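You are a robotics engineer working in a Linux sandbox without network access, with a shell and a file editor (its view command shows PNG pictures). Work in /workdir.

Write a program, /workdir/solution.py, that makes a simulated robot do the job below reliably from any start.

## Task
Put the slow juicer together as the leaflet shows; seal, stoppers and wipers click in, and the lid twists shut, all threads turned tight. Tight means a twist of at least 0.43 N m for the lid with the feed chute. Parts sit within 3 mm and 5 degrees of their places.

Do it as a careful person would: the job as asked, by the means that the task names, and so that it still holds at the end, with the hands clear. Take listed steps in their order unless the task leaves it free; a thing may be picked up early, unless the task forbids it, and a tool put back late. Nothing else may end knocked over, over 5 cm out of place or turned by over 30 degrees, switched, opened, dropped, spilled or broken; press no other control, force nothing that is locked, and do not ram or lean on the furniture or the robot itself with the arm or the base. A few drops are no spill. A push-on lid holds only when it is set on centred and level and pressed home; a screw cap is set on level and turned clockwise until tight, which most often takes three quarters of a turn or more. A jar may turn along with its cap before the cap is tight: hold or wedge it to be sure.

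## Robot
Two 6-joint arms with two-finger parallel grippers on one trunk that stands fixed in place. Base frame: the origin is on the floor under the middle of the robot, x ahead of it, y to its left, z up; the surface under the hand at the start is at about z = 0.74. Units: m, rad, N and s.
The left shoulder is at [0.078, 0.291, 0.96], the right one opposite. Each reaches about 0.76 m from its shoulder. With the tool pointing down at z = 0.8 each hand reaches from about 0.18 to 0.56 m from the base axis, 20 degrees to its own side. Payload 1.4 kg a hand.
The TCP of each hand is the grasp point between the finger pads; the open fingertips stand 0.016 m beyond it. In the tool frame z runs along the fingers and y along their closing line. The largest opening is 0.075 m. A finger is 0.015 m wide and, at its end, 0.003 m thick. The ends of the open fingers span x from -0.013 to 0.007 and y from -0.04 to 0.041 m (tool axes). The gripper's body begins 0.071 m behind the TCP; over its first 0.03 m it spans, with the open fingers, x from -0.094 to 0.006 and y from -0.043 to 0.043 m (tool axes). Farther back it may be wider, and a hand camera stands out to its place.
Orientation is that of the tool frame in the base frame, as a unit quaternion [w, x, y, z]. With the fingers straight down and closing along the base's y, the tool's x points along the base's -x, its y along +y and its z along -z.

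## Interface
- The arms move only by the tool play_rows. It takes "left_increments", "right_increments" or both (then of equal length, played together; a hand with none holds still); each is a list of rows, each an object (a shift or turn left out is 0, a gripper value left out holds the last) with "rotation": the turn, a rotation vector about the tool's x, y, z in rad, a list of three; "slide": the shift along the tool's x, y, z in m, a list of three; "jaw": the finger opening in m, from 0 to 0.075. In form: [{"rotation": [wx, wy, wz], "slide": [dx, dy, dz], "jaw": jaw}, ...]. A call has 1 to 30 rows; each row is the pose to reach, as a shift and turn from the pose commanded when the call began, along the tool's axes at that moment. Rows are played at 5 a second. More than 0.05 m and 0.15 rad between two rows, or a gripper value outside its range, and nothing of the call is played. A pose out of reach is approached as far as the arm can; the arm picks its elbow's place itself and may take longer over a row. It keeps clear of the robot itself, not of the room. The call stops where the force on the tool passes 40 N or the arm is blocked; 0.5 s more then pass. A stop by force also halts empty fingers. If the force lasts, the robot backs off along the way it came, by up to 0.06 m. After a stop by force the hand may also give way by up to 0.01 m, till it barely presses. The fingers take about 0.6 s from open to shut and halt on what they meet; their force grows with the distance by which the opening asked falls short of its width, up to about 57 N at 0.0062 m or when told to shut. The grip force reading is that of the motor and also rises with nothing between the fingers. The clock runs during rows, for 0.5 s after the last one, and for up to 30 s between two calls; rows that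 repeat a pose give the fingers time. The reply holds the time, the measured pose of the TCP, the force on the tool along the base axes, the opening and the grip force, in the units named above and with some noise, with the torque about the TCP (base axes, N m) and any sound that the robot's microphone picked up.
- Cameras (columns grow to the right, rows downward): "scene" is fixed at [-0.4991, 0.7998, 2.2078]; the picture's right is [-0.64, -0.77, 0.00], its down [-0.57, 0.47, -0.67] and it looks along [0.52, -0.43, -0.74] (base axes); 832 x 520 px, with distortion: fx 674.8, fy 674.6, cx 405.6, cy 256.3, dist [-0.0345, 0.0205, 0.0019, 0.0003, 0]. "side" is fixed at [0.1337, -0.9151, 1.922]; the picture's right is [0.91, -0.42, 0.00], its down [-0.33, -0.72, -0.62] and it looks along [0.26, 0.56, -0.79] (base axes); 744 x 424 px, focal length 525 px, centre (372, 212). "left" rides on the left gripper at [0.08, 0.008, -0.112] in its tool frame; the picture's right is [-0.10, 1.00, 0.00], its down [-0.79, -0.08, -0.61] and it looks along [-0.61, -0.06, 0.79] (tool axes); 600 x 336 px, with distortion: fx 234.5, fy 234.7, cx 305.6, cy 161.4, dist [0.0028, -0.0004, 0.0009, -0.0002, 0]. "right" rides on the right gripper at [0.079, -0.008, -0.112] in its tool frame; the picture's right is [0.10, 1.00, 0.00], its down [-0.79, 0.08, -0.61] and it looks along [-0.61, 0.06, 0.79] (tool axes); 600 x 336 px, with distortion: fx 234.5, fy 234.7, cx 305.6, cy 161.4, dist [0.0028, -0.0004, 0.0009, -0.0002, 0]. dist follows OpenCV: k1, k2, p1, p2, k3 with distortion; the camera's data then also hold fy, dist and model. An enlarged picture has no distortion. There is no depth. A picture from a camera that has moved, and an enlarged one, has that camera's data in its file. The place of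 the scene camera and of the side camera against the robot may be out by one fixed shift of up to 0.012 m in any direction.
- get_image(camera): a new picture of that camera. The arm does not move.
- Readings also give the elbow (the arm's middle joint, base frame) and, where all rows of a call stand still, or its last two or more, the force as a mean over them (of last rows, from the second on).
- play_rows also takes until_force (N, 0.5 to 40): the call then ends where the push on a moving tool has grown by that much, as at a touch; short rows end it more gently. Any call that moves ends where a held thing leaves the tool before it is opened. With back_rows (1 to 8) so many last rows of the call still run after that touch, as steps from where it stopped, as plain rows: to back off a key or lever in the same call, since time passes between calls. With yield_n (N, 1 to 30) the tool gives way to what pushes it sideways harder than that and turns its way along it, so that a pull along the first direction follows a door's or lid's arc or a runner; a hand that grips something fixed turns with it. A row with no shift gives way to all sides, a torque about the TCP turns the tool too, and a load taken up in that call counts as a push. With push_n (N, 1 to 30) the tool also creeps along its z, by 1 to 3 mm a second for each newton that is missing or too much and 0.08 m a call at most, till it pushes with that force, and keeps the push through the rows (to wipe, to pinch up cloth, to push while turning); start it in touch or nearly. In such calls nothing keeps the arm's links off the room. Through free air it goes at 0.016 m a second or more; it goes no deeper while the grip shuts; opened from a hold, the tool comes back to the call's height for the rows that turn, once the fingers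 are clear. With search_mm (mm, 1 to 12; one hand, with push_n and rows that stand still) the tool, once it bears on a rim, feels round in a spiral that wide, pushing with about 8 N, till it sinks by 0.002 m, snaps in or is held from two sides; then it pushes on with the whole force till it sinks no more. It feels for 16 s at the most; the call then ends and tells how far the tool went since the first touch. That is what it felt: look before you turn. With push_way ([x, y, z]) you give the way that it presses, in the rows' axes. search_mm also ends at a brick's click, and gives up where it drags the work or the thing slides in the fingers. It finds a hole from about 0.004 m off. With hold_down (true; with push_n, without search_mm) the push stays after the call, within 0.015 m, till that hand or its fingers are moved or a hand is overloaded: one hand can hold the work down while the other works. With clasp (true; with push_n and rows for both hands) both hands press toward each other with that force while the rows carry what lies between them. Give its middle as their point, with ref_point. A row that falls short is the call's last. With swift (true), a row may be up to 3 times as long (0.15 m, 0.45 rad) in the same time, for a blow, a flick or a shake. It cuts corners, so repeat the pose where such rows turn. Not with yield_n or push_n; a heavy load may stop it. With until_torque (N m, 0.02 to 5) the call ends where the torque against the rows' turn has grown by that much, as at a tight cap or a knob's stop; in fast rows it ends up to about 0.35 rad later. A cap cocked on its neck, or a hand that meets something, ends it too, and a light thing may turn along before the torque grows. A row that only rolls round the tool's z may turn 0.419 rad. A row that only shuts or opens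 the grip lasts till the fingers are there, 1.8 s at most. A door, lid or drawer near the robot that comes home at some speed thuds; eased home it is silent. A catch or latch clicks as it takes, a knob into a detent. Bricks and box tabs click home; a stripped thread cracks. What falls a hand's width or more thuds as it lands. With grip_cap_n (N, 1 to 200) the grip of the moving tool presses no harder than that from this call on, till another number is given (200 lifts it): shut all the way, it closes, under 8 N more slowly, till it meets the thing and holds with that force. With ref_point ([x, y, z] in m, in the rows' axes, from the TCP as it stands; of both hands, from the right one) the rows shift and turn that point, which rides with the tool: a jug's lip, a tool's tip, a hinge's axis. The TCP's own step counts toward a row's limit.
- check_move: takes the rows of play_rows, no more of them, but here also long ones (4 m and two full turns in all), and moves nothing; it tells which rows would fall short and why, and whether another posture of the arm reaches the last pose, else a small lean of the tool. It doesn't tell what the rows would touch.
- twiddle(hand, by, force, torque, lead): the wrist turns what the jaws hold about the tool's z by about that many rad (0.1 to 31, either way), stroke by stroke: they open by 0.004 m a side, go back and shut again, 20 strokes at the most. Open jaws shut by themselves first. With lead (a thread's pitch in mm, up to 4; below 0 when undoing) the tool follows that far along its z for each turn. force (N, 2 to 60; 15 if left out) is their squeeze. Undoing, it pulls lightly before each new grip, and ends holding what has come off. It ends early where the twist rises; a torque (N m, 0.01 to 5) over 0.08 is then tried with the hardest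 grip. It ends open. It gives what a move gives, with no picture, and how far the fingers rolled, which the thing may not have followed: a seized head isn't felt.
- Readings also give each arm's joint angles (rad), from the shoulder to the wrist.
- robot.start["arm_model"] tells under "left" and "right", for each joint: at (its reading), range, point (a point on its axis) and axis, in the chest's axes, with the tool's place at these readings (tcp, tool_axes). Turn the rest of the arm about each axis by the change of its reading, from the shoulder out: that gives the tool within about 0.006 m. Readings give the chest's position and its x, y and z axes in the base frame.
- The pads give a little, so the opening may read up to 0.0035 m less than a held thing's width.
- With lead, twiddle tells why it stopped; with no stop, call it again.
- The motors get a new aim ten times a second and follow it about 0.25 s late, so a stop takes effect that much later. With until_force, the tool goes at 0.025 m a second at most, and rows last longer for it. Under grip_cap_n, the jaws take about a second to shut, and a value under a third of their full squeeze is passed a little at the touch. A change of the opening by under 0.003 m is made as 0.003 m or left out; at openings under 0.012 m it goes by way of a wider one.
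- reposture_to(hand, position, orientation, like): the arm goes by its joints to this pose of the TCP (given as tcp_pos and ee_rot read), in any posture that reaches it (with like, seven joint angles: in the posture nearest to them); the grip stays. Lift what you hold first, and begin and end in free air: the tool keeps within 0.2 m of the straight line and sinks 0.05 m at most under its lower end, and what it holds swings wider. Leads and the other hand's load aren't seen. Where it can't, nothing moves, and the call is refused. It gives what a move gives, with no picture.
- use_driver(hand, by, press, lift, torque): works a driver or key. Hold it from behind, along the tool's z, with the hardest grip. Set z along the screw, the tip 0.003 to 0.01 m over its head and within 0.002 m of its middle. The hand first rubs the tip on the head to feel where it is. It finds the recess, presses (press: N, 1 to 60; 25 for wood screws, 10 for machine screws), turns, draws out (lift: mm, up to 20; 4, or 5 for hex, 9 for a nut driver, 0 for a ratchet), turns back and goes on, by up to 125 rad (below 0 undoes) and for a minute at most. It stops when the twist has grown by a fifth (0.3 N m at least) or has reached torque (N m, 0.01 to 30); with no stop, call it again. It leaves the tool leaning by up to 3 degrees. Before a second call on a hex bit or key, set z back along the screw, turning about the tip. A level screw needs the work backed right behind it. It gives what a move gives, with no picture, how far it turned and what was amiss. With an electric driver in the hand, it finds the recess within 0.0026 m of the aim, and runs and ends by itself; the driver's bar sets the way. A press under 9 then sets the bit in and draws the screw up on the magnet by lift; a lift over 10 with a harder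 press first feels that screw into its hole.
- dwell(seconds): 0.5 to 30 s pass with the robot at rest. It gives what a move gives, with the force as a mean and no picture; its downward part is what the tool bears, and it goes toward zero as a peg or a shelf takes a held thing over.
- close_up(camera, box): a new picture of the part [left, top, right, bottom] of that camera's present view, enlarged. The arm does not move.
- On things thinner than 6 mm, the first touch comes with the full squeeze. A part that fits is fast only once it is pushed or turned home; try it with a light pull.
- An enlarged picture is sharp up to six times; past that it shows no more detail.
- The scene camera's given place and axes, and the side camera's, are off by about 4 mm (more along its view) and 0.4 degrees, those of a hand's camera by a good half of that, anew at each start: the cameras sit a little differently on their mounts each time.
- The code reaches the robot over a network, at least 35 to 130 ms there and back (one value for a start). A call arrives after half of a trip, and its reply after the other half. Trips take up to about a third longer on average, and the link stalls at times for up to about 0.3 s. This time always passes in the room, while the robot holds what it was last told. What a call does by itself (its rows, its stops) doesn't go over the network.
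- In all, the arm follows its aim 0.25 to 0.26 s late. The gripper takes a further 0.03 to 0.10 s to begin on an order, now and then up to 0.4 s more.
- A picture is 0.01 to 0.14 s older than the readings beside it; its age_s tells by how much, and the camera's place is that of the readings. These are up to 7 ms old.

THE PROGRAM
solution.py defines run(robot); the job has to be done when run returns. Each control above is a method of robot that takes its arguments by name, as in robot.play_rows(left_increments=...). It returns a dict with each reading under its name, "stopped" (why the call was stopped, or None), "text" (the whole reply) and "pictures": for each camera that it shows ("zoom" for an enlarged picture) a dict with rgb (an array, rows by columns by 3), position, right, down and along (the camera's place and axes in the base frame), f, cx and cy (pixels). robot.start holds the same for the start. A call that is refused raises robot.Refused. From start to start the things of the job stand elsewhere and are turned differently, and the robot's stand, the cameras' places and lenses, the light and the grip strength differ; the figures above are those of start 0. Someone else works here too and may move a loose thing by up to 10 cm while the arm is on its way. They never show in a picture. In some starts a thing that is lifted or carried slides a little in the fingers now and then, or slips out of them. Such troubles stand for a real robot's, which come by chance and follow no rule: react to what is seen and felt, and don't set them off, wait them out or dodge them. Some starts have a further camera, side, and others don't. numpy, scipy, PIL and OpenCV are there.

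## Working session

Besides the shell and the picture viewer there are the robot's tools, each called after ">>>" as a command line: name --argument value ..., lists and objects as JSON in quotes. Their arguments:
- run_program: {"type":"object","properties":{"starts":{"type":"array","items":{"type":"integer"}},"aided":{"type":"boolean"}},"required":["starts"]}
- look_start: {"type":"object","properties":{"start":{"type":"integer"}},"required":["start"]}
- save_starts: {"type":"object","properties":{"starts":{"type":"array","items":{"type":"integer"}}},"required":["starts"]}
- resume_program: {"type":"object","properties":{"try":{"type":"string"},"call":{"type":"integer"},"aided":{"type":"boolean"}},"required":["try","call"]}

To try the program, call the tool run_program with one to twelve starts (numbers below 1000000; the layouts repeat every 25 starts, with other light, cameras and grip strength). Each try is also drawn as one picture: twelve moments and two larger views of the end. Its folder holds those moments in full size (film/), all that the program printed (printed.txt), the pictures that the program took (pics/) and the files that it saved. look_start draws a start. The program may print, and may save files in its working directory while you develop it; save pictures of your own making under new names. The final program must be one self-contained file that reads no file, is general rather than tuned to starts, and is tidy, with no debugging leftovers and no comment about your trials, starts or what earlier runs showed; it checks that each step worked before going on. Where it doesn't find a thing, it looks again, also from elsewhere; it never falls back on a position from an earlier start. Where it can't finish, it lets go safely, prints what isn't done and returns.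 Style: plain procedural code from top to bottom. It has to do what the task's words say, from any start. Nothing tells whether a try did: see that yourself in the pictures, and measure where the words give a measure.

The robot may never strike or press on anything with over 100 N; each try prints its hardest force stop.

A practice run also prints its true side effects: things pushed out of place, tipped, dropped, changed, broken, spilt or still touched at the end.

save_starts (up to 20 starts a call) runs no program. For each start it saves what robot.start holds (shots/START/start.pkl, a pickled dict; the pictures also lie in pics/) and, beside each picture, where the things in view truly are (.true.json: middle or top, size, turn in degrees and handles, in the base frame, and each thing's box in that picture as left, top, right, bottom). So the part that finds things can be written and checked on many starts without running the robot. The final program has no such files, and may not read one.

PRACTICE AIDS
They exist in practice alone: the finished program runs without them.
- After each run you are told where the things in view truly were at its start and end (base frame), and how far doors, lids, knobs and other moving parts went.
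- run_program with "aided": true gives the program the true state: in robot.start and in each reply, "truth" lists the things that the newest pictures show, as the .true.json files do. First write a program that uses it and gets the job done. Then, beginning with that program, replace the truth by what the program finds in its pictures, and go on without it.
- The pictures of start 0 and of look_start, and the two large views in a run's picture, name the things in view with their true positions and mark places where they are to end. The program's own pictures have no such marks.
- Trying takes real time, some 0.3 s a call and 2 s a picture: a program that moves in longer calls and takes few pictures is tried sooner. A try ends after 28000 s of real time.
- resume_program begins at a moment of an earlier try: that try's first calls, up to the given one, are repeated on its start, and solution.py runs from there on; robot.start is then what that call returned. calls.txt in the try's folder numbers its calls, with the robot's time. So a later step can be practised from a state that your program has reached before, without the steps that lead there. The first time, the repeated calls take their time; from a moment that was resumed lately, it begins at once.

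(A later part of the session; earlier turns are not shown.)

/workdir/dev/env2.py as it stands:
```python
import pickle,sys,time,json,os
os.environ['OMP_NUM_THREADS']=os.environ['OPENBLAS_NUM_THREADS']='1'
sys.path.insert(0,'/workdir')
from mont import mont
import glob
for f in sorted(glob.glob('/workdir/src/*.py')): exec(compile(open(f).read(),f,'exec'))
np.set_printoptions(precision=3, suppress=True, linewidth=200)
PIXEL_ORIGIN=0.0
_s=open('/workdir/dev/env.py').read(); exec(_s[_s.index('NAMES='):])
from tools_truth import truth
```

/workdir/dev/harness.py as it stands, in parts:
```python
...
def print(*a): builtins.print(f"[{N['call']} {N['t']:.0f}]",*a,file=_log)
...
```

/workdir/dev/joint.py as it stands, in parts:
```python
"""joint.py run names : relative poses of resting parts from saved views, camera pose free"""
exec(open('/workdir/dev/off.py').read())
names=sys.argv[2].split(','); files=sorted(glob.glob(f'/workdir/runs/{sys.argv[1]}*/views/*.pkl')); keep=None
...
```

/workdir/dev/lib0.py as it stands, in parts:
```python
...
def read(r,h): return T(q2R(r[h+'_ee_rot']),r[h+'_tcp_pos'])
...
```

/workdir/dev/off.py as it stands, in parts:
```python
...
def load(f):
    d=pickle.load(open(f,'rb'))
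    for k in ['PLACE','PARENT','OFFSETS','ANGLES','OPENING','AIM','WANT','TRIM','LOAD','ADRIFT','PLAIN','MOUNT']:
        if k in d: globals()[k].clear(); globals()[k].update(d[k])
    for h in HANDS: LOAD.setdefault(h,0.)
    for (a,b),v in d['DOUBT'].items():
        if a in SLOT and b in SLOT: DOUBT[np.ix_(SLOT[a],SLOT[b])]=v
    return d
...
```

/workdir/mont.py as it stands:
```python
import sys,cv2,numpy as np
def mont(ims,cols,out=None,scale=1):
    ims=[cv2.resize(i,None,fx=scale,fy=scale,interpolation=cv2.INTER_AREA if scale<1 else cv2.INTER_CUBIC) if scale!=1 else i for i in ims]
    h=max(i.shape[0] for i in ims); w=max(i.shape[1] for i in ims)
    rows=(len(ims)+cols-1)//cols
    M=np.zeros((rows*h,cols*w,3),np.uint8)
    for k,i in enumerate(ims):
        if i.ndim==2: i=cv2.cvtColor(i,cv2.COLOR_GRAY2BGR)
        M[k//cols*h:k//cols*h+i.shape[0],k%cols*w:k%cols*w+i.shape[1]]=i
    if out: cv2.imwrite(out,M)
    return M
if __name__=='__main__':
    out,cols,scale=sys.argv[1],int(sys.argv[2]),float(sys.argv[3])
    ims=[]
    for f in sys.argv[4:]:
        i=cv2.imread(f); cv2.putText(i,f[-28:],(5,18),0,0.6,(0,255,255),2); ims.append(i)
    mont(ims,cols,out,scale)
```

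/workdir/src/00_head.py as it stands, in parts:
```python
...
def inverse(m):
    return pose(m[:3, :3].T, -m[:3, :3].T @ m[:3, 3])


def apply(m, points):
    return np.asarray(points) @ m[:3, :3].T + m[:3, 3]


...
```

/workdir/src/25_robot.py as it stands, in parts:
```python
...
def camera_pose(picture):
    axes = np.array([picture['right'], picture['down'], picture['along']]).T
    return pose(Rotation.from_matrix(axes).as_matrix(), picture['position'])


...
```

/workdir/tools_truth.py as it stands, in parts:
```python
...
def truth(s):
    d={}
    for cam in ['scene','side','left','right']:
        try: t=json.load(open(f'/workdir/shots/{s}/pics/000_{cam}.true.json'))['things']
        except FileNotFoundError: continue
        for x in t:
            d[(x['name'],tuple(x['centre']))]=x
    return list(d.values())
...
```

View /workdir/v/leaf.png

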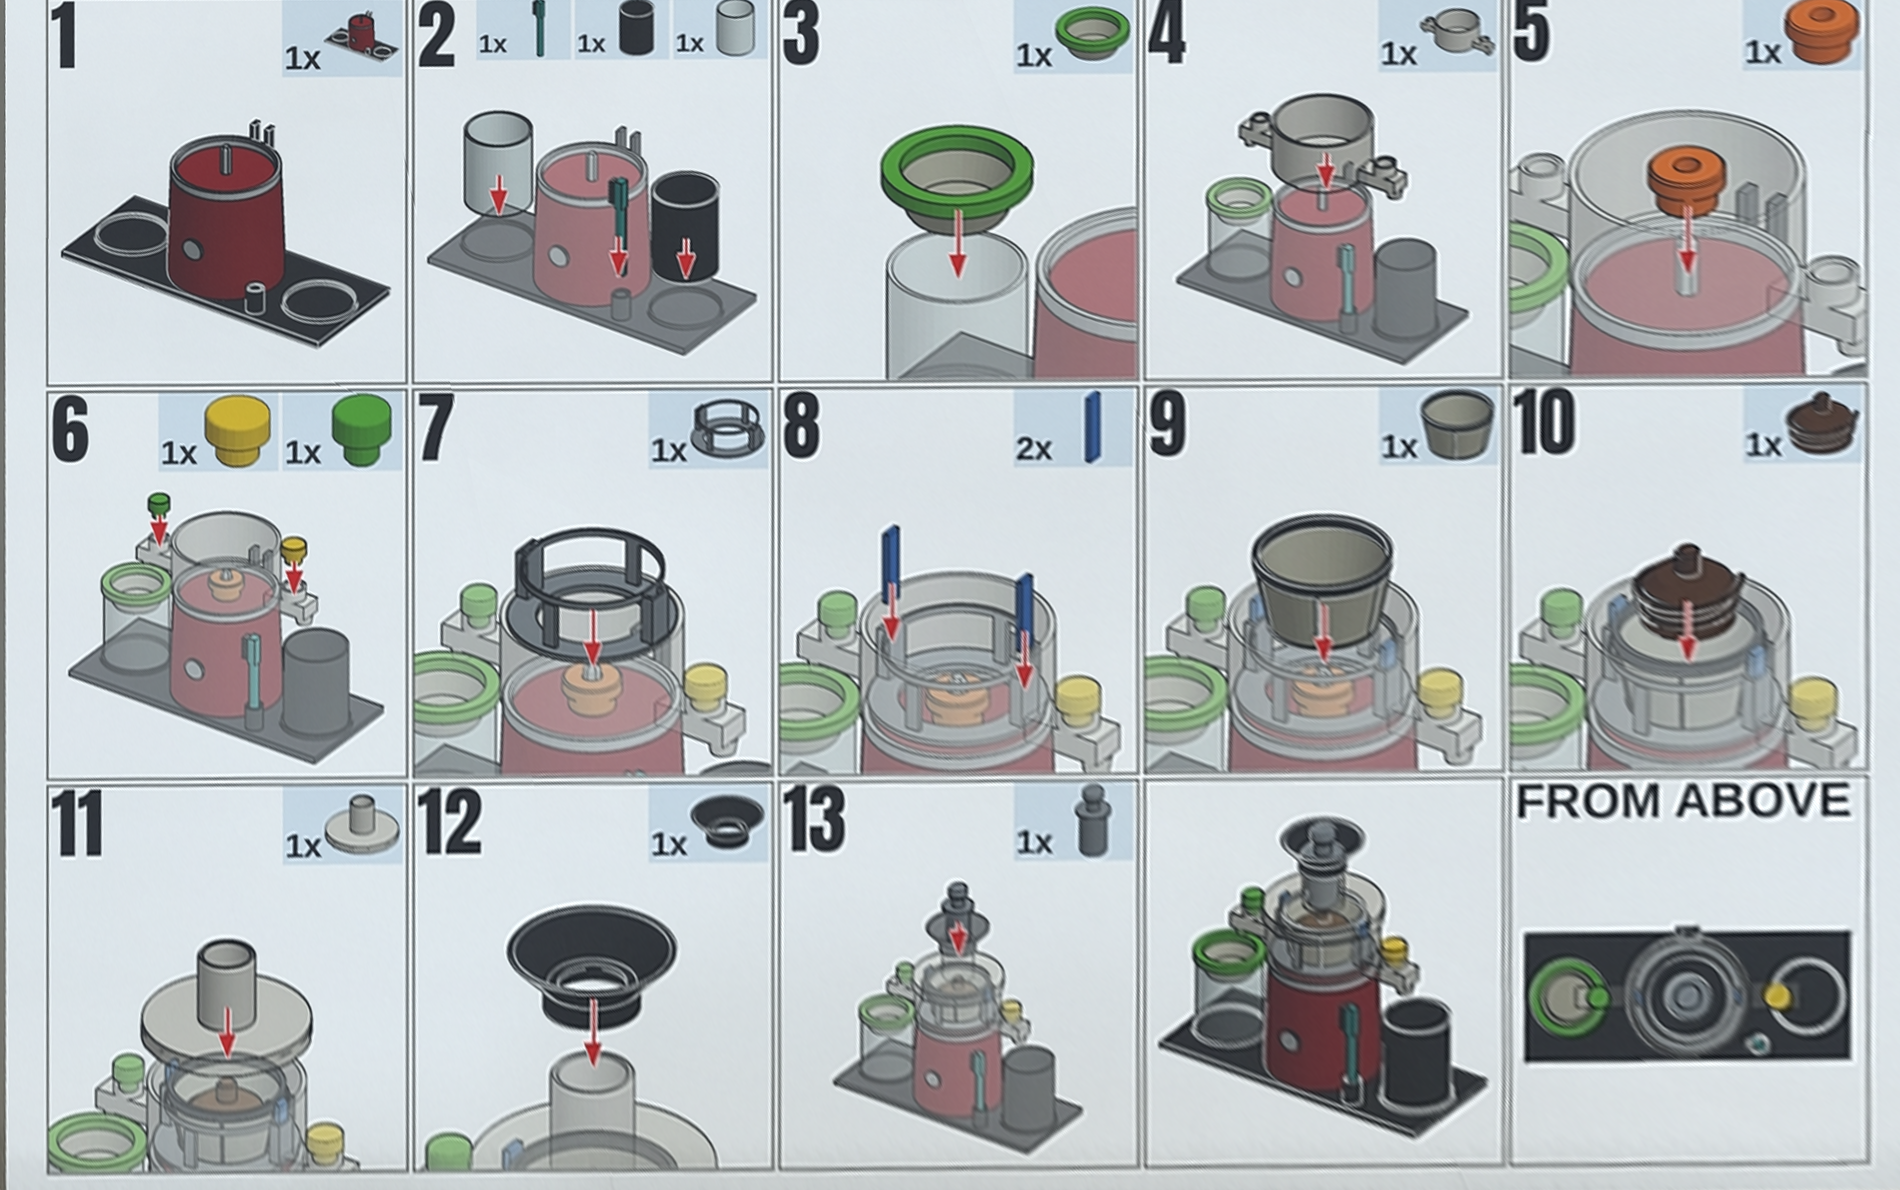

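```bash
cd /workdir && ls runs/029_start1 runs/029_start1/film runs/029_start1/ov && cat tools_truth.py dev/off.py ov.py && cat dev/env.py && python3 -c "
from tools_truth import truth
for t in truth(1): print(t)"
```

```text
runs/029_start1:
calls.txt
film
film.png
log.txt
ov
pics
printed.txt
solution.py
views

runs/029_start1/film:
00_442s.png
01_466s.png
02_466s.png
03_491s.png
04_491s.png
05_517s.png
06_517s.png
07_546s.png
08_546s.png
09_577s.png
10_577s.png
11_592s.png

runs/029_start1/ov:
079.jpg
import json,glob,collections,sys
def truth(s):
    d={}
    for cam in ['scene','side','left','right']:
        try: t=json.load(open(f'/workdir/shots/{s}/pics/000_{cam}.true.json'))['things']
        except FileNotFoundError: continue
        for x in t:
            d[(x['name'],tuple(x['centre']))]=x
    return list(d.values())
if __name__=='__main__':
    by=collections.defaultdict(list)
    for s in range(20):
        for x in truth(s): by[x['name']].append((s,x))
    for n,l in by.items():
        print(n, l[0][1]['size'], set(tuple(x['size']) for s,x in l))
        print('   '+' | '.join(f"{s}:{x['centre'][0]:.3f},{x['centre'][1]:.3f},{x['centre'][2]:.3f} {x['yaw']:.0f}"+(f" T{x['tilt']}" if x['tilt'] else '') for s,x in l))
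"""exec this: loads src + a checkpoint offline. load(ckfile)"""
import glob,pickle,os,sys,time; sys.path.insert(0,"/workdir")
os.environ['OMP_NUM_THREADS']=os.environ['OPENBLAS_NUM_THREADS']='1'
for f in sorted(glob.glob('/workdir/src/*.py')): exec(open(f).read())
np.set_printoptions(precision=2, suppress=True, linewidth=200)
def load(f):
    d=pickle.load(open(f,'rb'))
    for k in ['PLACE','PARENT','OFFSETS','ANGLES','OPENING','AIM','WANT','TRIM','LOAD','ADRIFT','PLAIN','MOUNT']:
        if k in d: globals()[k].clear(); globals()[k].update(d[k])
    for h in HANDS: LOAD.setdefault(h,0.)
    for (a,b),v in d['DOUBT'].items():
        if a in SLOT and b in SLOT: DOUBT[np.ix_(SLOT[a],SLOT[b])]=v
    return d
from mont import mont
_s=open('/workdir/dev/env.py').read(); exec(_s[_s.index('NAMES='):])
def view(f):
    """restore the state of a saved look; gives its shots"""
    d=pickle.load(open(f,'rb'))
    for k,v in d['state'].items(): globals()[k].clear(); globals()[k].update(v)
    out=[]
    for s in d['shots']:
        sh=make_shot(dict(rgb=cv2.imdecode(s['jpg'],1)[...,::-1].copy(),f=s['f'],cx=s['centre'][0],cy=s['centre'][1]),s['camera']); sh['names']=s['names']; out.append(sh)
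    return out,d['support']
import sys,cv2,glob,numpy as np
from mont import mont
# ov.py run cols id id ... ; id = overlay number, or fN for film frame N
out=[]; run=None
for a in sys.argv[2:]:
    if 'start' in a: run=a; continue
    if a[0]=='f':
        i=cv2.imread(sorted(glob.glob(f'runs/{run}/film/*.png'))[int(a[1:])]); k=400/i.shape[0]; i=cv2.resize(i,None,fx=k,fy=k,interpolation=cv2.INTER_AREA); w=i.shape[1]; out.append(i[:,max(0,w//2-200):w//2+200]); continue
    n,_,k=a.partition('.'); i=cv2.imread(f'runs/{run}/ov/{int(n):03d}.jpg'); t=[i[:,x:x+400] for x in range(0,i.shape[1],400)]
    out+=[t[int(c)] for c in k] if k else t
mont(out,int(sys.argv[1]),'v/a.png')
import pickle,sys,time,json,os
sys.path.insert(0,'/workdir')
from mont import mont
for f in('00_head','10_solids','25_robot','30_fit'): exec(open(f'/workdir/src/{f}.py').read())
np.set_printoptions(precision=3, suppress=True, linewidth=200)
exec(open('/workdir/dev/params.py').read())
if os.path.exists('/workdir/dev/P.json'): P.update(json.load(open('/workdir/dev/P.json')))
PARTS=build(P); PIXEL_ORIGIN=0.0
NAMES={'juicer motor base':'base','juice beaker':'beaker','foam sieve':'sieve','pulp cup':'cup','cleaning brush':'brush','juicing drum':'drum','wiper frame':'frame','steel strainer':'strainer','auger':'auger','feed funnel':'funnel','food pusher':'pusher','shaft seal':'seal','juice stopper':'juice stopper','pulp stopper':'pulp stopper','lid':'lid'}
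def campose(p):
    R=np.array([p['right'],p['down'],p['along']]).T; u,s,v=np.linalg.svd(R); return pose(u@v,p['position'])
def truth_poses(tr):
    out={}; w=0
    for t in tr:
        n=NAMES.get(t['name'])
        if n is None: w+=1; n=f'wiper {w}'
        c=np.array(t['centre']); R=turn(Z*t['yaw']*DEG); mid=np.array([0,0,t['size'][2]/2])
        if n=='brush': R=R@np.array([[0,-1,0],[0,0,-1],[1,0,0.]]); mid=np.array([0.004,0,0.0625])
        if n=='base': mid[1]=0.003
        if n=='drum': mid[1]=0.005
        if n=='lid': mid[2]=0.032
        out[n]=pose(R,c-R@mid)
    return out
def draw(shot,names,crop=True,size=450,label='',raw=False):
    im=shot['rgb'][...,::-1].copy(); pts=[]
    for n in names:
        s=scan(shot,n,0.002)
        if s: pts.append((s['pixels'],match(s,0)[3]))
    if not pts: return np.zeros((size,size,3),np.uint8)
    a=np.vstack([p for p,w in pts]); c=(a.min(0)+a.max(0))/2; r=(a.max(0)-a.min(0)).max()/2*1.12+6
    if not crop: c=shot['size']/2; r=c.max()
    k=size/(2*r); A=np.array([[k,0,size/2-k*c[0]],[0,k,size/2-k*c[1]]]); im=cv2.warpAffine(im,A,(size,size),flags=cv2.INTER_CUBIC)
    for p,w in [] if raw else pts:
        for q,x in zip(p@A[:,:2].T+A[:,2],w): cv2.circle(im,(int(q[0]*16),int(q[1]*16)),17,(255,255,0) if x>0.3 else (0,0,255),-1,cv2.LINE_AA,4)
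    if sh_flip(shot): im=im[::-1,::-1].copy()
    cv2.putText(im,label,(4,14),0,0.5,(255,0,255),2); return im
def rd(r,h): q=r[h+'_ee_rot']; return pose(Rotation.from_quat([*q[1:],q[0]]).as_matrix(),r[h+'_tcp_pos'])
def saveP(): json.dump(P,open('/workdir/dev/P.json','w'))
def add_robot(sh,r,campose_,own=None):
    for h in HANDS:
        M=rd(r,h); mine=h==own
        sol=hand_solids(M,r[h+'_opening'])+([] if mine else [(LENS,M)]+arm_solids(h,joints(h,M)[0]))
        sh['robot']+=[(p,np.linalg.inv(m)@campose_,0.001 if mine else 0.012) for p,m in sol]
def sh_flip(shot): return where(shot['camera'])[2,1]>0
{'name': 'juicer motor base', 'centre': [0.465, 0.019, 0.827], 'size': [0.35, 0.146, 0.175], 'yaw': -22.0, 'tilt': 0, 'foot_top_z': [0.74, 0.915], 'box': [280, 77, 445, 252]}
{'name': 'juice beaker', 'centre': [0.392, -0.248, 0.795], 'size': [0.076, 0.076, 0.095], 'yaw': -120.0, 'tilt': 0, 'foot_top_z': [0.748, 0.843], 'box': [168, 96, 238, 165]}
{'name': 'foam sieve', 'centre': [0.323, -0.373, 0.762], 'size': [0.082, 0.08, 0.029], 'yaw': -89.0, 'tilt': 0, 'foot_top_z': [0.748, 0.777], 'box': [90, 35, 154, 95]}
{'name': 'pulp cup', 'centre': [0.428, -0.357, 0.8], 'size': [0.076, 0.076, 0.105], 'yaw': -89.0, 'tilt': 0, 'foot_top_z': [0.748, 0.853], 'box': [90, 105, 179, 178]}
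{'name': 'cleaning brush', 'centre': [0.255, -0.287, 0.765], 'size': [0.02, 0.012, 0.125], 'yaw': 1.0, 'tilt': 90, 'foot_top_z': [0.754, 0.776], 'box': [128, 13, 227, 40]}
{'name': 'juicing drum', 'centre': [0.582, 0.387, 0.786], 'size': [0.242, 0.14, 0.076], 'yaw': 74.0, 'tilt': 0, 'foot_top_z': [0.748, 0.824], 'box': [447, 218, 538, 277]}
{'name': 'wiper frame', 'centre': [0.38, 0.455, 0.77], 'size': [0.118, 0.118, 0.045], 'yaw': -90.0, 'tilt': 0, 'foot_top_z': [0.748, 0.793], 'box': [548, 147, 622, 207]}
{'name': 'steel strainer', 'centre': [0.364, 0.305, 0.777], 'size': [0.095, 0.095, 0.058], 'yaw': 100.0, 'tilt': 0, 'foot_top_z': [0.748, 0.806], 'box': [494, 136, 576, 194]}
{'name': 'auger', 'centre': [0.633, -0.508, 0.771], 'size': [0.07, 0.07, 0.05], 'yaw': 25.0, 'tilt': 13, 'foot_top_z': [0.736, 0.806], 'box': [85, 183, 123, 211]}
{'name': 'feed funnel', 'centre': [0.647, -0.381, 0.763], 'size': [0.093, 0.093, 0.036], 'yaw': 7.0, 'tilt': 11, 'foot_top_z': [0.735, 0.79], 'box': [136, 204, 147, 214]}
{'name': 'food pusher', 'centre': [0.313, -0.498, 0.797], 'size': [0.047, 0.047, 0.098], 'yaw': 19.0, 'tilt': 0, 'foot_top_z': [0.748, 0.846], 'box': [-11, 28, 57, 69]}
{'name': 'shaft seal', 'centre': [0.269, 0.509, 0.76], 'size': [0.042, 0.04, 0.025], 'yaw': 106.0, 'tilt': 0, 'foot_top_z': [0.748, 0.773]}
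{'name': 'juice stopper', 'centre': [0.416, 0.205, 0.753], 'size': [0.025, 0.025, 0.026], 'yaw': -170.0, 'tilt': 0, 'foot_top_z': [0.74, 0.766], 'box': [445, 161, 462, 177]}
{'name': 'pulp stopper', 'centre': [0.252, 0.201, 0.754], 'size': [0.03, 0.03, 0.026], 'yaw': 68.0, 'tilt': 66, 'foot_top_z': [0.733, 0.774], 'box': [491, 74, 518, 95]}
{'name': 'silicone wiper', 'centre': [0.257, 0.31, 0.775], 'size': [0.005, 0.012, 0.054], 'yaw': -90.0, 'tilt': 0, 'foot_top_z': [0.748, 0.802], 'box': [568, 99, 603, 118]}
{'name': 'silicone wiper', 'centre': [0.257, 0.255, 0.775], 'size': [0.005, 0.012, 0.054], 'yaw': -90.0, 'tilt': 0, 'foot_top_z': [0.748, 0.802], 'box': [536, 92, 567, 111]}
```

```bash
cd /workdir && python3 -c "
import cv2
from mont import mont
a=cv2.imread('runs/029_start1/film/11_592s.png'); print(a.shape)
import glob; print(sorted(glob.glob('runs/029_start1/pics/*'))[-8:]); print(sorted(glob.glob('ck/*')))
"; cat mont.py; python3 tools_truth.py | cut -c1-1500
```

```text
(400, 640, 3)
['runs/029_start1/pics/458_zoom.json', 'runs/029_start1/pics/458_zoom.png', 'runs/029_start1/pics/459_zoom.json', 'runs/029_start1/pics/459_zoom.png', 'runs/029_start1/pics/460_zoom.json', 'runs/029_start1/pics/460_zoom.png']
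['ck/11_18.8_016.pkl', 'ck/11_18.8_020.pkl', 'ck/11_19.8_019.pkl', 'ck/1_146.7_022.pkl', 'ck/1_19.6_016.pkl', 'ck/1_193.8_022.pkl', 'ck/1_20.4_020.pkl', 'ck/1_20.6_019.pkl', 'ck/1_325.0_022.pkl', 'ck/1_374.0_026.pkl', 'ck/1_442.9_026.pkl', 'ck/1_496.2_027.pkl', 'ck/1_538.2_027.pkl', 'ck/1_587.9_027.pkl', 'ck/1_84.6_020.pkl']
import sys,cv2,numpy as np
def mont(ims,cols,out=None,scale=1):
    ims=[cv2.resize(i,None,fx=scale,fy=scale,interpolation=cv2.INTER_AREA if scale<1 else cv2.INTER_CUBIC) if scale!=1 else i for i in ims]
    h=max(i.shape[0] for i in ims); w=max(i.shape[1] for i in ims)
    rows=(len(ims)+cols-1)//cols
    M=np.zeros((rows*h,cols*w,3),np.uint8)
    for k,i in enumerate(ims):
        if i.ndim==2: i=cv2.cvtColor(i,cv2.COLOR_GRAY2BGR)
        M[k//cols*h:k//cols*h+i.shape[0],k%cols*w:k%cols*w+i.shape[1]]=i
    if out: cv2.imwrite(out,M)
    return M
if __name__=='__main__':
    out,cols,scale=sys.argv[1],int(sys.argv[2]),float(sys.argv[3])
    ims=[]
    for f in sys.argv[4:]:
        i=cv2.imread(f); cv2.putText(i,f[-28:],(5,18),0,0.6,(0,255,255),2); ims.append(i)
    mont(ims,cols,out,scale)
juicer motor base [0.35, 0.146, 0.175] {(0.35, 0.146, 0.175)}
   0:0.480,-0.040,0.827 -92 | 1:0.465,0.019,0.827 -22 | 2:0.513,-0.074,0.827 1 | 3:0.481,0.014,0.827 173 | 4:0.382,-0.102,0.827 4 | 5:0.585,0.032,0.827 -20 | 6:0.566,-0.034,0.827 9 | 7:0.492,0.039,0.827 179 | 8:0.435,0.008,0.827 -180 | 9:0.539,-0.053,0.827 28 | 10:0.479,0.081,0.827 8 | 11:0.554,-0.081,0.827 165 | 12:0.452,0.025,0.827 -28 | 13:0.434,-0.029,0.827 6 | 14:0.602,0.037,0.827 -2 | 15:0.431,0.008,0.827 -95 | 16:0.542,-0.055,0.827 160 | 17:0.504,-0.001,0.827 5 | 18:0.530,0.022,0.827 -164 | 19:0.592,0.048,0.827 -40
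juice beaker [0.076, 0.076, 0.095] {(0.076, 0.076, 0.095)}
   0:0.487,-0.286,0.795 78 | 1:0.392,-0.248,0.795 -120 | 2:0.350,-0.291,0.795 158 | 3:0.407,-0.221,0.795 -1 | 4:0.348,-0.340,0.795 123 | 5:0.540,-0.218,0.795 -20 | 6:0.569,-0.277,0.795 -101 | 7:0.400,-0.174,0.793 71 T9 | 8:0.348,-0.229,0.795 -92 | 9:0.466,-0.292,0.795 -86 | 10:0.408,-0.255,0.795 -168 | 11:0.478,-0.329,0.795 -157 | 12:0.461,-0.200,0.795 159 | 13:0.354,-0.236,0.795 90 | 14:0.553,-0.245,0.795 -89 | 15:0.439,-0.264,0.795 -168 | 16:0.551,-0.291,0.795 -90 | 17:0.473,-0.298,0.795 -118 | 18:0.420,-0.188,0.795 74 | 19:0.447,-0.185,0.795 162
foam sieve [0.082, 0.08, 0.029] {(0.082, 0.08, 0.029)}
   0:0.368,-0.368,0.762 -6 | 1:0.323,-0.373,0.762 -89 | 2:0.336,-0.463,0.762 -93 | 3:0.320,-0.370,0.762 -90 | 4:0.333,-0.471,0.762 -84 | 5:0.464,-0.353,0.762 -94 | 6:0.442,-0.423,0.762 -83 | 7:0.320,-0.370,0.762 -90 | 8:0.316,-0.367,0.762 -92 | 9:0.376,-0.425,0.762 -86 | 10:0.323,-0.352,0.762 167 | 11:0.401,-0.458,0.762 -87 | 12:0.371,-0.359,0.762 -92 | 13:0.315,-0.394,0.762 -92 | 14:0.455,-0.371,0.762 -89 | 15:0.333,-0.389,0.762 -87 | 16:0.421,-0.414,0.762 -90 | 17:0.360,-0.411,0.762 -85 | 18:0.336,-0.375,0.762 79 | 19:0.420,-0.320,0.762 -90
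pulp cup [0.076, 0.076, 0.105] {(0.076, 0.076, 0.105)}
   0:0.504,-0.394,0.800 -70 | 1:0.428,-0.357,0.800 -89 | 2:0.435,-0.428,0.800 -174 | 3:0.443,-0.326,0.800 -81 | 4:0.439,-0.455,0.800 102 | 5:0.570,-0.345,0.800 -94 | 6:0.545,-0.396,0.800 -83 | 7:0.438,-0.321,0.800 139 | 8:0.413,-0.369,0.800 179 | 9:0.480,-0.402,0.800 -86 | 10:0.492,-0.411,0.800 -32 | 11:0.505,-0.438,0.800 -87 | 12:0.496,-0.365,0.800 31 | 13:0.421,-0.383,0.800 -92 | 14:0.560,-0.355,0.800 -89 | 15:0.437,-0.369,0.800 -87 | 16:0.525,-0.399,0.800 -90 | 17:0.486,-0.435,0.800 -5 | 18:0.479,-0.316,0.800 -172 | 19:0.525,-0.305,0.800 -90
cleaning brush [0.02, 0.012, 0.125] {(0.02, 0.012, 0.125)}
   0:0.299,-0.323,0.765 -1 T90 | 1:0.255,-0.287,0.765 1 T90 | 2:0.275,-0.372,0.765 -3 T90 | 3:0.253,-0.283,0.765 0 T90 | 4:0.258,-0.390,0.765 6 T90 | 5:0.404,-0.261,0.765 -4 T90 | 6:0.366,-0.344,0.765 7 T90 | 7:0.254,-0.282,0.765 0 T90 | 8:0.252,-0.278,0.765 -2 T90 | 9:0.303,-0.342,0.765 4 T90 | 10:0.270,-0.275,0.765 -8 T90 | 11:0.330,-0.374,0.765 3 T90 | 12:0.308,-0.268,0.765 -2 T90 | 13:0.253,-0.304,0.765 -2 T90 | 14:0.387,-0.284,0.765 1 T90 | 15:0.262,-0.305,0.765 3 T90 | 16:0.354,-0.327,0.765 0 T90 | 17:0.295,-0.377,0.765 5 T90 | 18:0.350,-0.231,0.765 -4 T90 | 19:0.354,-0.232,0.765 0 T90
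juicing drum [0.242, 0.14, 0.076] {(0.242, 0.14, 0.076)}
   0:0.600,0.338,0.786 -89 | 1:0.582,0.387,0.786 74 | 2:0.527,0.302,0.786 -91 | 3:0.589,0.338,0.786 -87 | 4:0.542,0.295,0.786 -89 | 5:0.715,0.405,0.786 105 | 6:0.693,0.296,0.786 -92 | 7:0.583,0.349,0.786 -72 | 8:0.614,0.254,0.786 -96 | 9:0.597,0.283,0.786 -91 | 10:0.556,0.366,0.786 -94 | 11:0.667,0.251,0.786 -99 | 12:0.585,0.374,0.786 -90 | 13:0.559,0.320,0.786 -93 | 14:0.707,0.319,0.786 -91 | 15:0.596,0.410,0.786 -105 | 16:0.673,0.346,0.786 78 | 17:0.650,0.324,0.786 92 | 18:0.690,0.366,0.786 -72 | 19:0.640,0.467,0.786 -81
wiper frame [0.118, 0.118, 0.045] {(0.118, 0.118, 0.045)}
   0:0.433,0.473,0.770 -174 | 1:0.380,0.455,0.770 -90 | 2:0.367,0.390,0.770 -91 | 3:0.380,0.471,0.770 99 | 4:0.379,0.377,0.770 -89 | 5:0.530,0.455,0.770 -90 | 6:0.503,0.426,0.770 -28 | 7:0.380,0.524,0.770 97 | 8:0.380,0.455,0.770 -90 | 9:0.427,0.442,0.770 -2 | 10:0.414,0.520,0.770 1 | 11:0.478,0.351,0.770 -87 | 12:0.424,0.461,0.770 -90 | 13:0.403,0.414,0.770 -93 | 14:0.514,0.488,0.770 106 T7 | 15:0.380,0.455,0.770 -90 | 16:0.482,0.428,0.770 -88 | 17:0.464,0.461,0.770 4 | 18:0.505,0.453,0.770 -93 | 19:0.468,0.527,0.770 -81
steel strainer [0.095, 0.095, 0.058] {(0.095, 0.095, 0.058)}
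   0:0.413,0.258,0.777 -66 | 1:0.364,0.305,0.777 100 | 2:0.354,0.158,0.777 -111 | 3:0.379,0.299,0.777 -94 | 4:0.383,0.217,0.777 -89 | 5:0.531,0.333,0.777 0 | 6:0.495,0.237,0.777 -87 | 7:0.415,0.234,0.777 88 | 8:0.339,0.282,0.777 9 | 9:0.394,0.169,0.777 -1 | 10:0.405,0.274,0.777 102 | 11:0.471,0.152,0.777 174 | 12:0.423,0.301,0.777 -90 | 13:0.391,0.206,0.777 179 | 14:0.511,0.224,0.777 -170 | 15:0.412,0.322,0.777 -12 | 16:0.468,0.289,0.777 -97 | 17:0.452,0.269,0.777 162 | 18:0.479,0.322,0.777 13 | 19:0.491,0.369,0.777 -81
auger [0.07, 0.07, 0.05] {(0.07, 0.07, 0.05)}
   0:0.488,-0.503,0.773 -91 | 1:0.633,-0.508,0.771 25 T13 | 2:0.477,-0.615,0.772 -131 T15 | 3:0.409,-0.496,0.773 168 | 4:0.467,-0.566,0.773 179 | 5:0.566,-0.460,0.773 -150 | 6:0.504,-0.531,0.773 33 | 7:0.514,-0.470,0.773 77 | 8:0.437,-0.462,0.773 -92 | 9:0.433,-0.569,0.771 113 T12 | 10:0.240,-0.461,0.773 16 | 11:0.531,-0.542,0.773 -87 | 12:0.451,-0.480,0.773 -170 | 13:0.436,-0.489,0.773 -92 | 14:0.389,-0.470,0.773 13 | 15:0.462,-0.473,0.773 -87 | 16:0.546,-0.504,0.773 -90 | 17:0.489,-0.552,0.773 -98 | 18:0.535,-0.461,0.773 -166 | 19:0.459,-0.470,0.770 61 T11
feed funnel [0.093, 0.093, 0.036] {(0.093, 0.093, 0.036)}
   0:0.636,-0.443,0.766 179 | 1:0.647,-0.381,0.763 7 T11 | 2:0.658,-0.541,0.762 -105 T10 | 3:0.635,-0.433,0.764 -90 T14 | 4:0.596,-0.492,0.766 -75 | 5:0.699,-0.434,0.766 -94 | 6:0.735,-0.447,0.766 138 | 7:0.727,-0.407,0.758 -108 | 8:0.579,-0.429,0.766 -124 | 9:0.730,-0.477,0.758 -1 | 10:0.710,-0.437,0.758 -29 | 11:0.699,-0.499,0.766 -86 | 12:0.648,-0.440,0.766 -141 | 13:0.582,-0.467,0.766 -60 | 14:0.769,-0.427,0.764 -100 T15 | 15:0.765,-0.408,0.758 -49 | 16:0.690,-0.483,0.766 -66 | 17:0.688,-0.508,0.764 13 T15 | 18:0.644,-0.406,0.766 -94 | 19:0.734,-0.390,0.764 165 T15
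food pusher [0.047, 0.047, 0.098] {(0.047, 0.047, 0.098)}
   0:0.310,-0.529,0.797 96 | 1:0.313,-0.498,0.797 19 | 2:0.292,-0.586,0.797 25 | 3:0.278,-0.473,0.797 120 | 4:0.367,-0.563,0.797 -84 | 5:0.381,-0.544,0.762 142 T85 | 6:0.388,-0.554,0.797 -91 | 7:0.275,-0.570,0.762 -178 T85 | 8:0.343,-0.575,0.762 21 T85 | 9:0.332,-0.510,0.797 16 | 10:0.386,-0.507,0.797 -53 | 11:0.371,-0.546,0.797 -121 | 12:0.355,-0.456,0.797 6 | 13:0.300,-0.514,0.797 75 | 14:0.551,-0.461,0.797 113 | 15:0.380,-0.499,0.797 124 | 16:0.406,-0.533,0.797 138 | 17:0.323,-0.556,0.797 53 | 18:0.450,-0.431,0.797 93 | 19:0.342,-0.422,0.797 -19
shaft seal [0.042, 0.04, 0.025] {(0.042, 0.04, 0.025)}
   0:0.326,0.475,0.760 78 | 1:0.269,0.509,0.760 106 | 2:0.230,0.419,0.760 -114 | 3:0.269,0.478,0.760 -148 | 4:0.264,0.405,0.760 -89 | 5:0.386,0.538,0.757 179 T20 | 6:0.308,0.337,0.757 138 T19 | 7:0.218,0.520,0.757 148 T24 | 8:0.262,0.544,0.758 -160 T72 | 9:0.286,0.409,0.760 -75 | 10:0.274,0.533,0.760 19 | 11:0.371,0.387,0.760 90 | 12:0.282,0.525,0.760 -23 | 13:0.238,0.481,0.757 -160 T19 | 14:0.394,0.485,0.757 -101 T24 | 15:0.258,0.463,0.760 -143 | 16:0.342,0.454,0.760 60 | 17:0.315,0.495,0.758 128 T72 | 18:0.354,0.499,0.760 -20 | 19:0.349,0.540,0.760 -81
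juice stopper [0.025, 0.025, 0.026] {(0.025, 0.025, 0.026)}
   0:0.331,0.358,0.761 -53 | 1:0.416,0.205,0.753 -170 | 2:0.252,0.158,0.761 117 | 3:0.463,0.312,0.761 172 | 4:0.338,0.113,0.751 167 T66 | 5:0.433,0.436,0.761 -36 | 6:0.433,0.160,0.761 -177 | 7:0.251,0.222,0.761 153 | 8:0.242,0.428,0.761 127 | 9:0.461,0.272,0.761 98 | 10:0.266,0.387,0.761 -43 | 11:0.443,0.240,0.761 176 | 12:0.532,0.222,0.761 -8 | 13:0.287,0.390,0.761 -93 | 14:0.402,0.390,0.761 160 | 15:0.369,0.222,0.761 163 | 16:0.347,0.186,0.761 -151 | 17:0.306,0.297,0.761 -123 | 18:0.389,0.430,0.761 -93 | 19:0.358,0.481,0.761 -81
pulp stopper [0.03, 0.03, 0.026] {(0.03, 0.03, 0.026)}
   0:0.304,0.157,0.754 69 T66 | 1:0.252,0.201,0.754 68 T66 | 2:0.251,0.307,0.761 -91 | 3:0.279,0.357,0.761 123 | 4:0.299,0.276,0.761 39 | 5:0.484,0.244,0.761 -53 | 6:0.578,0.221,0.761 -132 | 7:0.306,0.237,0.761 66 | 8:0.426,0.364,0.761 -89 | 9:0.478,0.220,0.761 69 | 10:0.313,0.287,0.761 124 | 11:0.342,0.244,0.761 138 | 12:0.329,0.396,0.761 -68 | 13:0.295,0.322,0.761 -114 | 14:0.453,0.366,0.761 -112 | 15:0.292,0.399,0.761 -6 | 16:0.418,0.172,0.754 -38 T66 | 17:0.391,0.141,0.753 -167 | 18:0.455,0.195,0.754 -114 T66 | 19:0.367,0.426,0.761 -81
silicone wiper [0.005, 0.012, 0.054] {(0.005, 0.012, 0.054)}
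   0:0.317,0.275,0.775 -89 | 0:0.318,0.220,0.775 -89 | 1:0.257,0.310,0.775 -90 | 1:0.257,0.255,0.775 -90 | 2:0.242,0.247,0.775 -91 | 2:0.241,0.192,0.775 -91 | 3:0.257,0.323,0.775 -94 | 3:0.253,0.268,0.775 -94 | 4:0.259,0.229,0.775 -89 | 4:0.261,0.174,0.775 -89 | 5:0.407,0.310,0.775 -90 | 5:0.407,0.255,0.775 -90 | 6:0.355,0.252,0.775 -89 | 6:0.356,0.197,0.775 -89 | 7:0.259,0.310,0.775 -90 | 7:0.259,0.255,0.775 -90 | 8:0.257,0.310,0.775 -90 | 8:0.257,0.255,0.775 -90 | 9:0.312,0.231,0.775 -91 | 9:0.311,0.176,0.775 -91 | 10:0.268,0.329,0.775 -94 | 10:0.264,0.274,0.775 -94 | 11:0.364,0.200,0.775 -87 | 11:0.367,0.145,0.775 -87 | 12:0.300,0.316,0.775 -90 | 12:0.300,0.261,0.775 -90 | 13:0.272,0.276,0.775 -93 | 13:0.269,0.221,0.775 -93 | 14:0.422,0.267,0.775 -91 | 14:0.421,0.212,0.775 -91 | 15:0.257,0.310,0.775 -90 | 15:0.257,0.255,0.775 -90 | 16:0.364,0.280,0.775 -88 | 16:0.365,0.225,0.775 -88 | 17:0.307,0.260,0.775 -90 | 17:0.307,0.205,0.775 -90 | 18:0.374,0.316,0.775 -93 | 18:0.371,0.261,0.775 -93 | 19:0.368,0.366,0.775 -81 | 19:0.376,0.311,0.775 -81
```

View /workdir/runs/029_start1/film/11_592s.png

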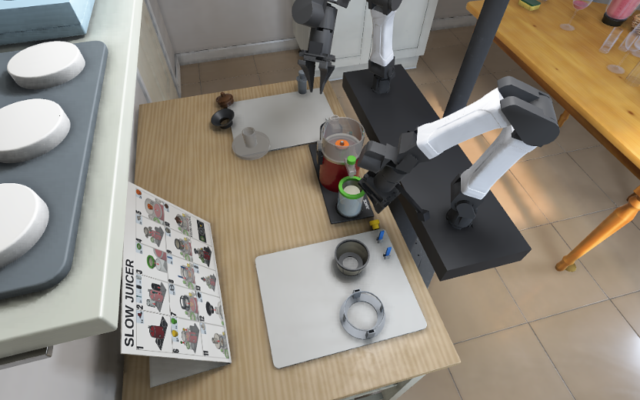

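```bash
cd /workdir && cat dev/top.py; ls dev/*.pkl | tr '\n' ' '; ls runs | tr '\n' ' '; python3 - <<'E'
import pickle
for s in range(20):
    st=pickle.load(open(f'/workdir/shots/{s}/start.pkl','rb'))
    p=st['pictures']; print(s,list(p), [round(x,2) for x in p['scene']['position']], round(p['scene']['f']), [round(x,2) for x in p['side']['position']] if 'side' in p else '', [round(x,2) for x in st['left_tcp_pos']+st['right_tcp_pos']])
E
```

```text
exec(open('/workdir/dev/env2.py').read())
ims=[]
for s in range(20):
    tr=truth(s); P=truth_poses(tr); im=np.full((400,560,3),255,np.uint8)
    px=lambda p:(int(280-p[1]*400),int(390-p[0]*400))
    cv2.rectangle(im,px((0.155,.425)),px((0,-.425)),(90,90,90),-1)
    for y in(.3,-.3): cv2.circle(im,px((.06,y)),20,(0,0,0),-1)
    for n,m in P.items():
        pts=apply(m,PARTS[n]['skin']); hull=cv2.convexHull(np.array([px(p) for p in pts]))
        t=[x for x in tr if norm(np.array(x['centre'])-apply(m,PARTS[n]['middle']))<0.012]
        cv2.polylines(im,[hull],True,(0,0,255) if t and t[0]['tilt'] else (200,100,0),1); cv2.putText(im,n[:3],(px(m[:3,3])[0]-12,px(m[:3,3])[1]+4),0,0.45,(0,0,0),1)
    b=P['base']; cv2.circle(im,px(apply(b,[.076,-.052,0])),4,(0,150,0),-1); cv2.circle(im,px(apply(b,[0,.07,0])),4,(0,0,0),-1); cv2.circle(im,px(apply(P['drum'],[0,.07,0])),4,(0,0,0),-1)
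    w=(P['wiper 1'][:3,3]+P['wiper 2'][:3,3])/2; cv2.line(im,px((w[0]-.08,.7)),px((w[0]-.08,-.7)),(0,0,0),1)
    cv2.putText(im,f'{s}',(5,25),0,0.9,(0,0,0),2); cv2.rectangle(im,(0,0),(559,399),(0,0,0),1); ims.append(im)
    print(s,'base',b[:2,3],round(heading(b[:3,0])/DEG),'wip',w[:2],'drum',P['drum'][:2,3],round(heading(P['drum'][:3,0])/DEG),'frame',round(heading(P['frame'][:3,0])/DEG),'brush',P['brush'][:2,3] if 'brush' in P else None, round(heading(P['brush'][:3,2])/DEG))
mont(ims,4,'v/top.png',0.9)
dev/AB.pkl dev/al1.pkl dev/al11.pkl dev/al14.pkl dev/al2.pkl dev/al5.pkl dev/al7.pkl dev/views13.pkl 002_start0 003_start0 004_start2 005_start4 006_start4 007_start13 008_start13 009_start1 009_start11 009_start14 009_start2 009_start5 009_start7 010_start13 011_start13 012_start13 012_start14 013_start13 014_start13 014_start14 015_start1 015_start11 016_start1 016_start11 017_start11 017_start2 018_start11 019_start1 019_start11 020_start1 020_start11 021_start1 022_start1 023_start1 024_start1 025_start1 026_start1 027_start1 028_start1 029_start1 0 ['scene', 'right', 'left', 'side'] [np.float64(-0.5), np.float64(0.8), np.float64(2.21)] 675 [np.float64(0.13), np.float64(-0.92), np.float64(1.92)] [0.3, 0.15, 1.01, 0.27, -0.45, 1.01]
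1 ['scene', 'right', 'left', 'side'] [np.float64(0.59), np.float64(0.73), np.float64(1.68)] 469 [np.float64(-0.37), np.float64(-1.27), np.float64(1.95)] [0.3, 0.14, 1.01, 0.26, -0.09, 1.01]
2 ['scene', 'right', 'left', 'side'] [np.float64(0.7), np.float64(0.73), np.float64(1.5)] 474 [np.float64(-0.25), np.float64(1.31), np.float64(1.89)] [0.28, 0.44, 1.01, 0.24, -0.49, 1.01]
3 ['scene', 'right', 'left', 'side'] [np.float64(-0.18), np.float64(-1.17), np.float64(2.12)] 675 [np.float64(0.67), np.float64(-0.74), np.float64(1.63)] [0.3, 0.14, 1.01, 0.28, -0.44, 1.01]
4 ['scene', 'right', 'left', 'side'] [np.float64(-0.14), np.float64(-0.72), np.float64(2.05)] 664 [np.float64(0.64), np.float64(0.53), np.float64(1.78)] [0.27, 0.08, 1.01, 0.28, -0.18, 1.01]
5 ['scene', 'right', 'left', 'side'] [np.float64(0.3), np.float64(0.78), np.float64(2.11)] 539 [np.float64(0.78), np.float64(-0.88), np.float64(1.53)] [0.24, 0.48, 1.01, 0.28, -0.44, 1.01]
6 ['scene', 'right', 'left', 'side'] [np.float64(0.13), np.float64(-1.13), np.float64(2.28)] 675 [np.float64(0.26), np.float64(0.53), np.float64(1.75)] [0.27, 0.46, 1.01, 0.26, -0.47, 1.01]
7 ['scene', 'right', 'left', 'side'] [np.float64(-0.21), np.float64(0.7), np.float64(2.02)] 570 [np.float64(-0.05), np.float64(-0.88), np.float64(1.99)] [0.29, 0.17, 1.01, 0.28, -0.44, 1.01]
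8 ['scene', 'right', 'left', 'side'] [np.float64(-0.4), np.float64(0.77), np.float64(1.84)] 675 [np.float64(0.81), np.float64(-1.13), np.float64(1.76)] [0.3, 0.15, 1.01, 0.28, -0.43, 1.01]
9 ['scene', 'right', 'left', 'side'] [np.float64(0.02), np.float64(-0.81), np.float64(2.03)] 597 [np.float64(0.63), np.float64(0.61), np.float64(1.76)] [0.27, 0.46, 1.01, 0.26, -0.47, 1.01]
10 ['scene', 'right', 'left', 'side'] [np.float64(-0.47), np.float64(-1.08), np.float64(2.17)] 675 [np.float64(0.15), np.float64(-0.86), np.float64(1.58)] [0.31, 0.24, 1.01, 0.27, -0.06, 1.01]
11 ['scene', 'right', 'left', 'side'] [np.float64(0.53), np.float64(0.76), np.float64(1.47)] 488 [np.float64(0.52), np.float64(-1.23), np.float64(1.65)] [0.27, 0.07, 1.01, 0.25, -0.48, 1.02]
12 ['scene', 'right', 'left', 'side'] [np.float64(-0.17), np.float64(0.51), np.float64(2.09)] 610 [np.float64(0.2), np.float64(-1.04), np.float64(1.83)] [0.3, 0.14, 1.01, 0.27, -0.45, 1.01]
13 ['scene', 'right', 'left', 'side'] [np.float64(0.12), np.float64(-0.89), np.float64(1.46)] 564 [np.float64(0.82), np.float64(-0.81), np.float64(1.46)] [0.3, 0.14, 1.02, 0.3, -0.14, 1.01]
14 ['scene', 'right', 'left', 'side'] [np.float64(0.41), np.float64(0.77), np.float64(1.73)] 437 [np.float64(-0.24), np.float64(-0.99), np.float64(2.27)] [0.25, 0.48, 1.01, 0.28, -0.44, 1.01]
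15 ['scene', 'right', 'left', 'side'] [np.float64(0.06), np.float64(0.82), np.float64(1.5)] 472 [np.float64(0.55), np.float64(-0.9), np.float64(1.5)] [0.29, 0.17, 1.01, 0.27, -0.45, 1.01]
16 ['scene', 'right', 'left', 'side'] [np.float64(0.63), np.float64(0.73), np.float64(1.64)] 468 [np.float64(-0.27), np.float64(1.07), np.float64(2.13)] [0.31, 0.13, 1.01, 0.26, -0.47, 1.01]
17 ['scene', 'right', 'left', 'side'] [np.float64(-0.23), np.float64(1.12), np.float64(2.22)] 675 [np.float64(-0.4), np.float64(-1.08), np.float64(2.22)] [0.3, 0.14, 1.01, 0.27, -0.46, 1.01]
18 ['scene', 'right', 'left', 'side'] [np.float64(-0.22), np.float64(-1.12), np.float64(2.18)] 675 [np.float64(0.72), np.float64(-0.99), np.float64(1.91)] [0.3, 0.16, 1.01, 0.28, -0.43, 1.01]
19 ['scene', 'right', 'left', 'side'] [np.float64(-0.18), np.float64(1.15), np.float64(2.24)] 675 [np.float64(0.33), np.float64(1.08), np.float64(1.9)] [0.33, 0.28, 1.01, 0.29, -0.42, 1.01]
```

```bash
cd /workdir && cat > /tmp/t.py <<'E'
exec(open('/workdir/dev/off.py').read())
ims=[]
for s in range(20):
    st=pickle.load(open(f'/workdir/shots/{s}/start.pkl','rb')); p=st['pictures']['scene']
    xs,ys=np.meshgrid(np.linspace(0.98,0.1,270),np.linspace(0.72,-0.72,440),indexing='ij')
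    P=apply(inverse(camera_pose(p)),np.stack([xs,ys,0*xs+0.745],-1))
    uv=(P[...,:2]/P[...,2:]*p['f']+[p['cx'],p['cy']]).astype(np.float32)
    im=cv2.remap(p['rgb'][...,::-1].copy(),uv,None,cv2.INTER_CUBIC); cv2.putText(im,str(s),(4,20),0,0.7,(255,0,255),2); ims.append(im)
mont(ims,4,'v/a.png')
E
python3 /tmp/t.py
```

```text
(no output)
```

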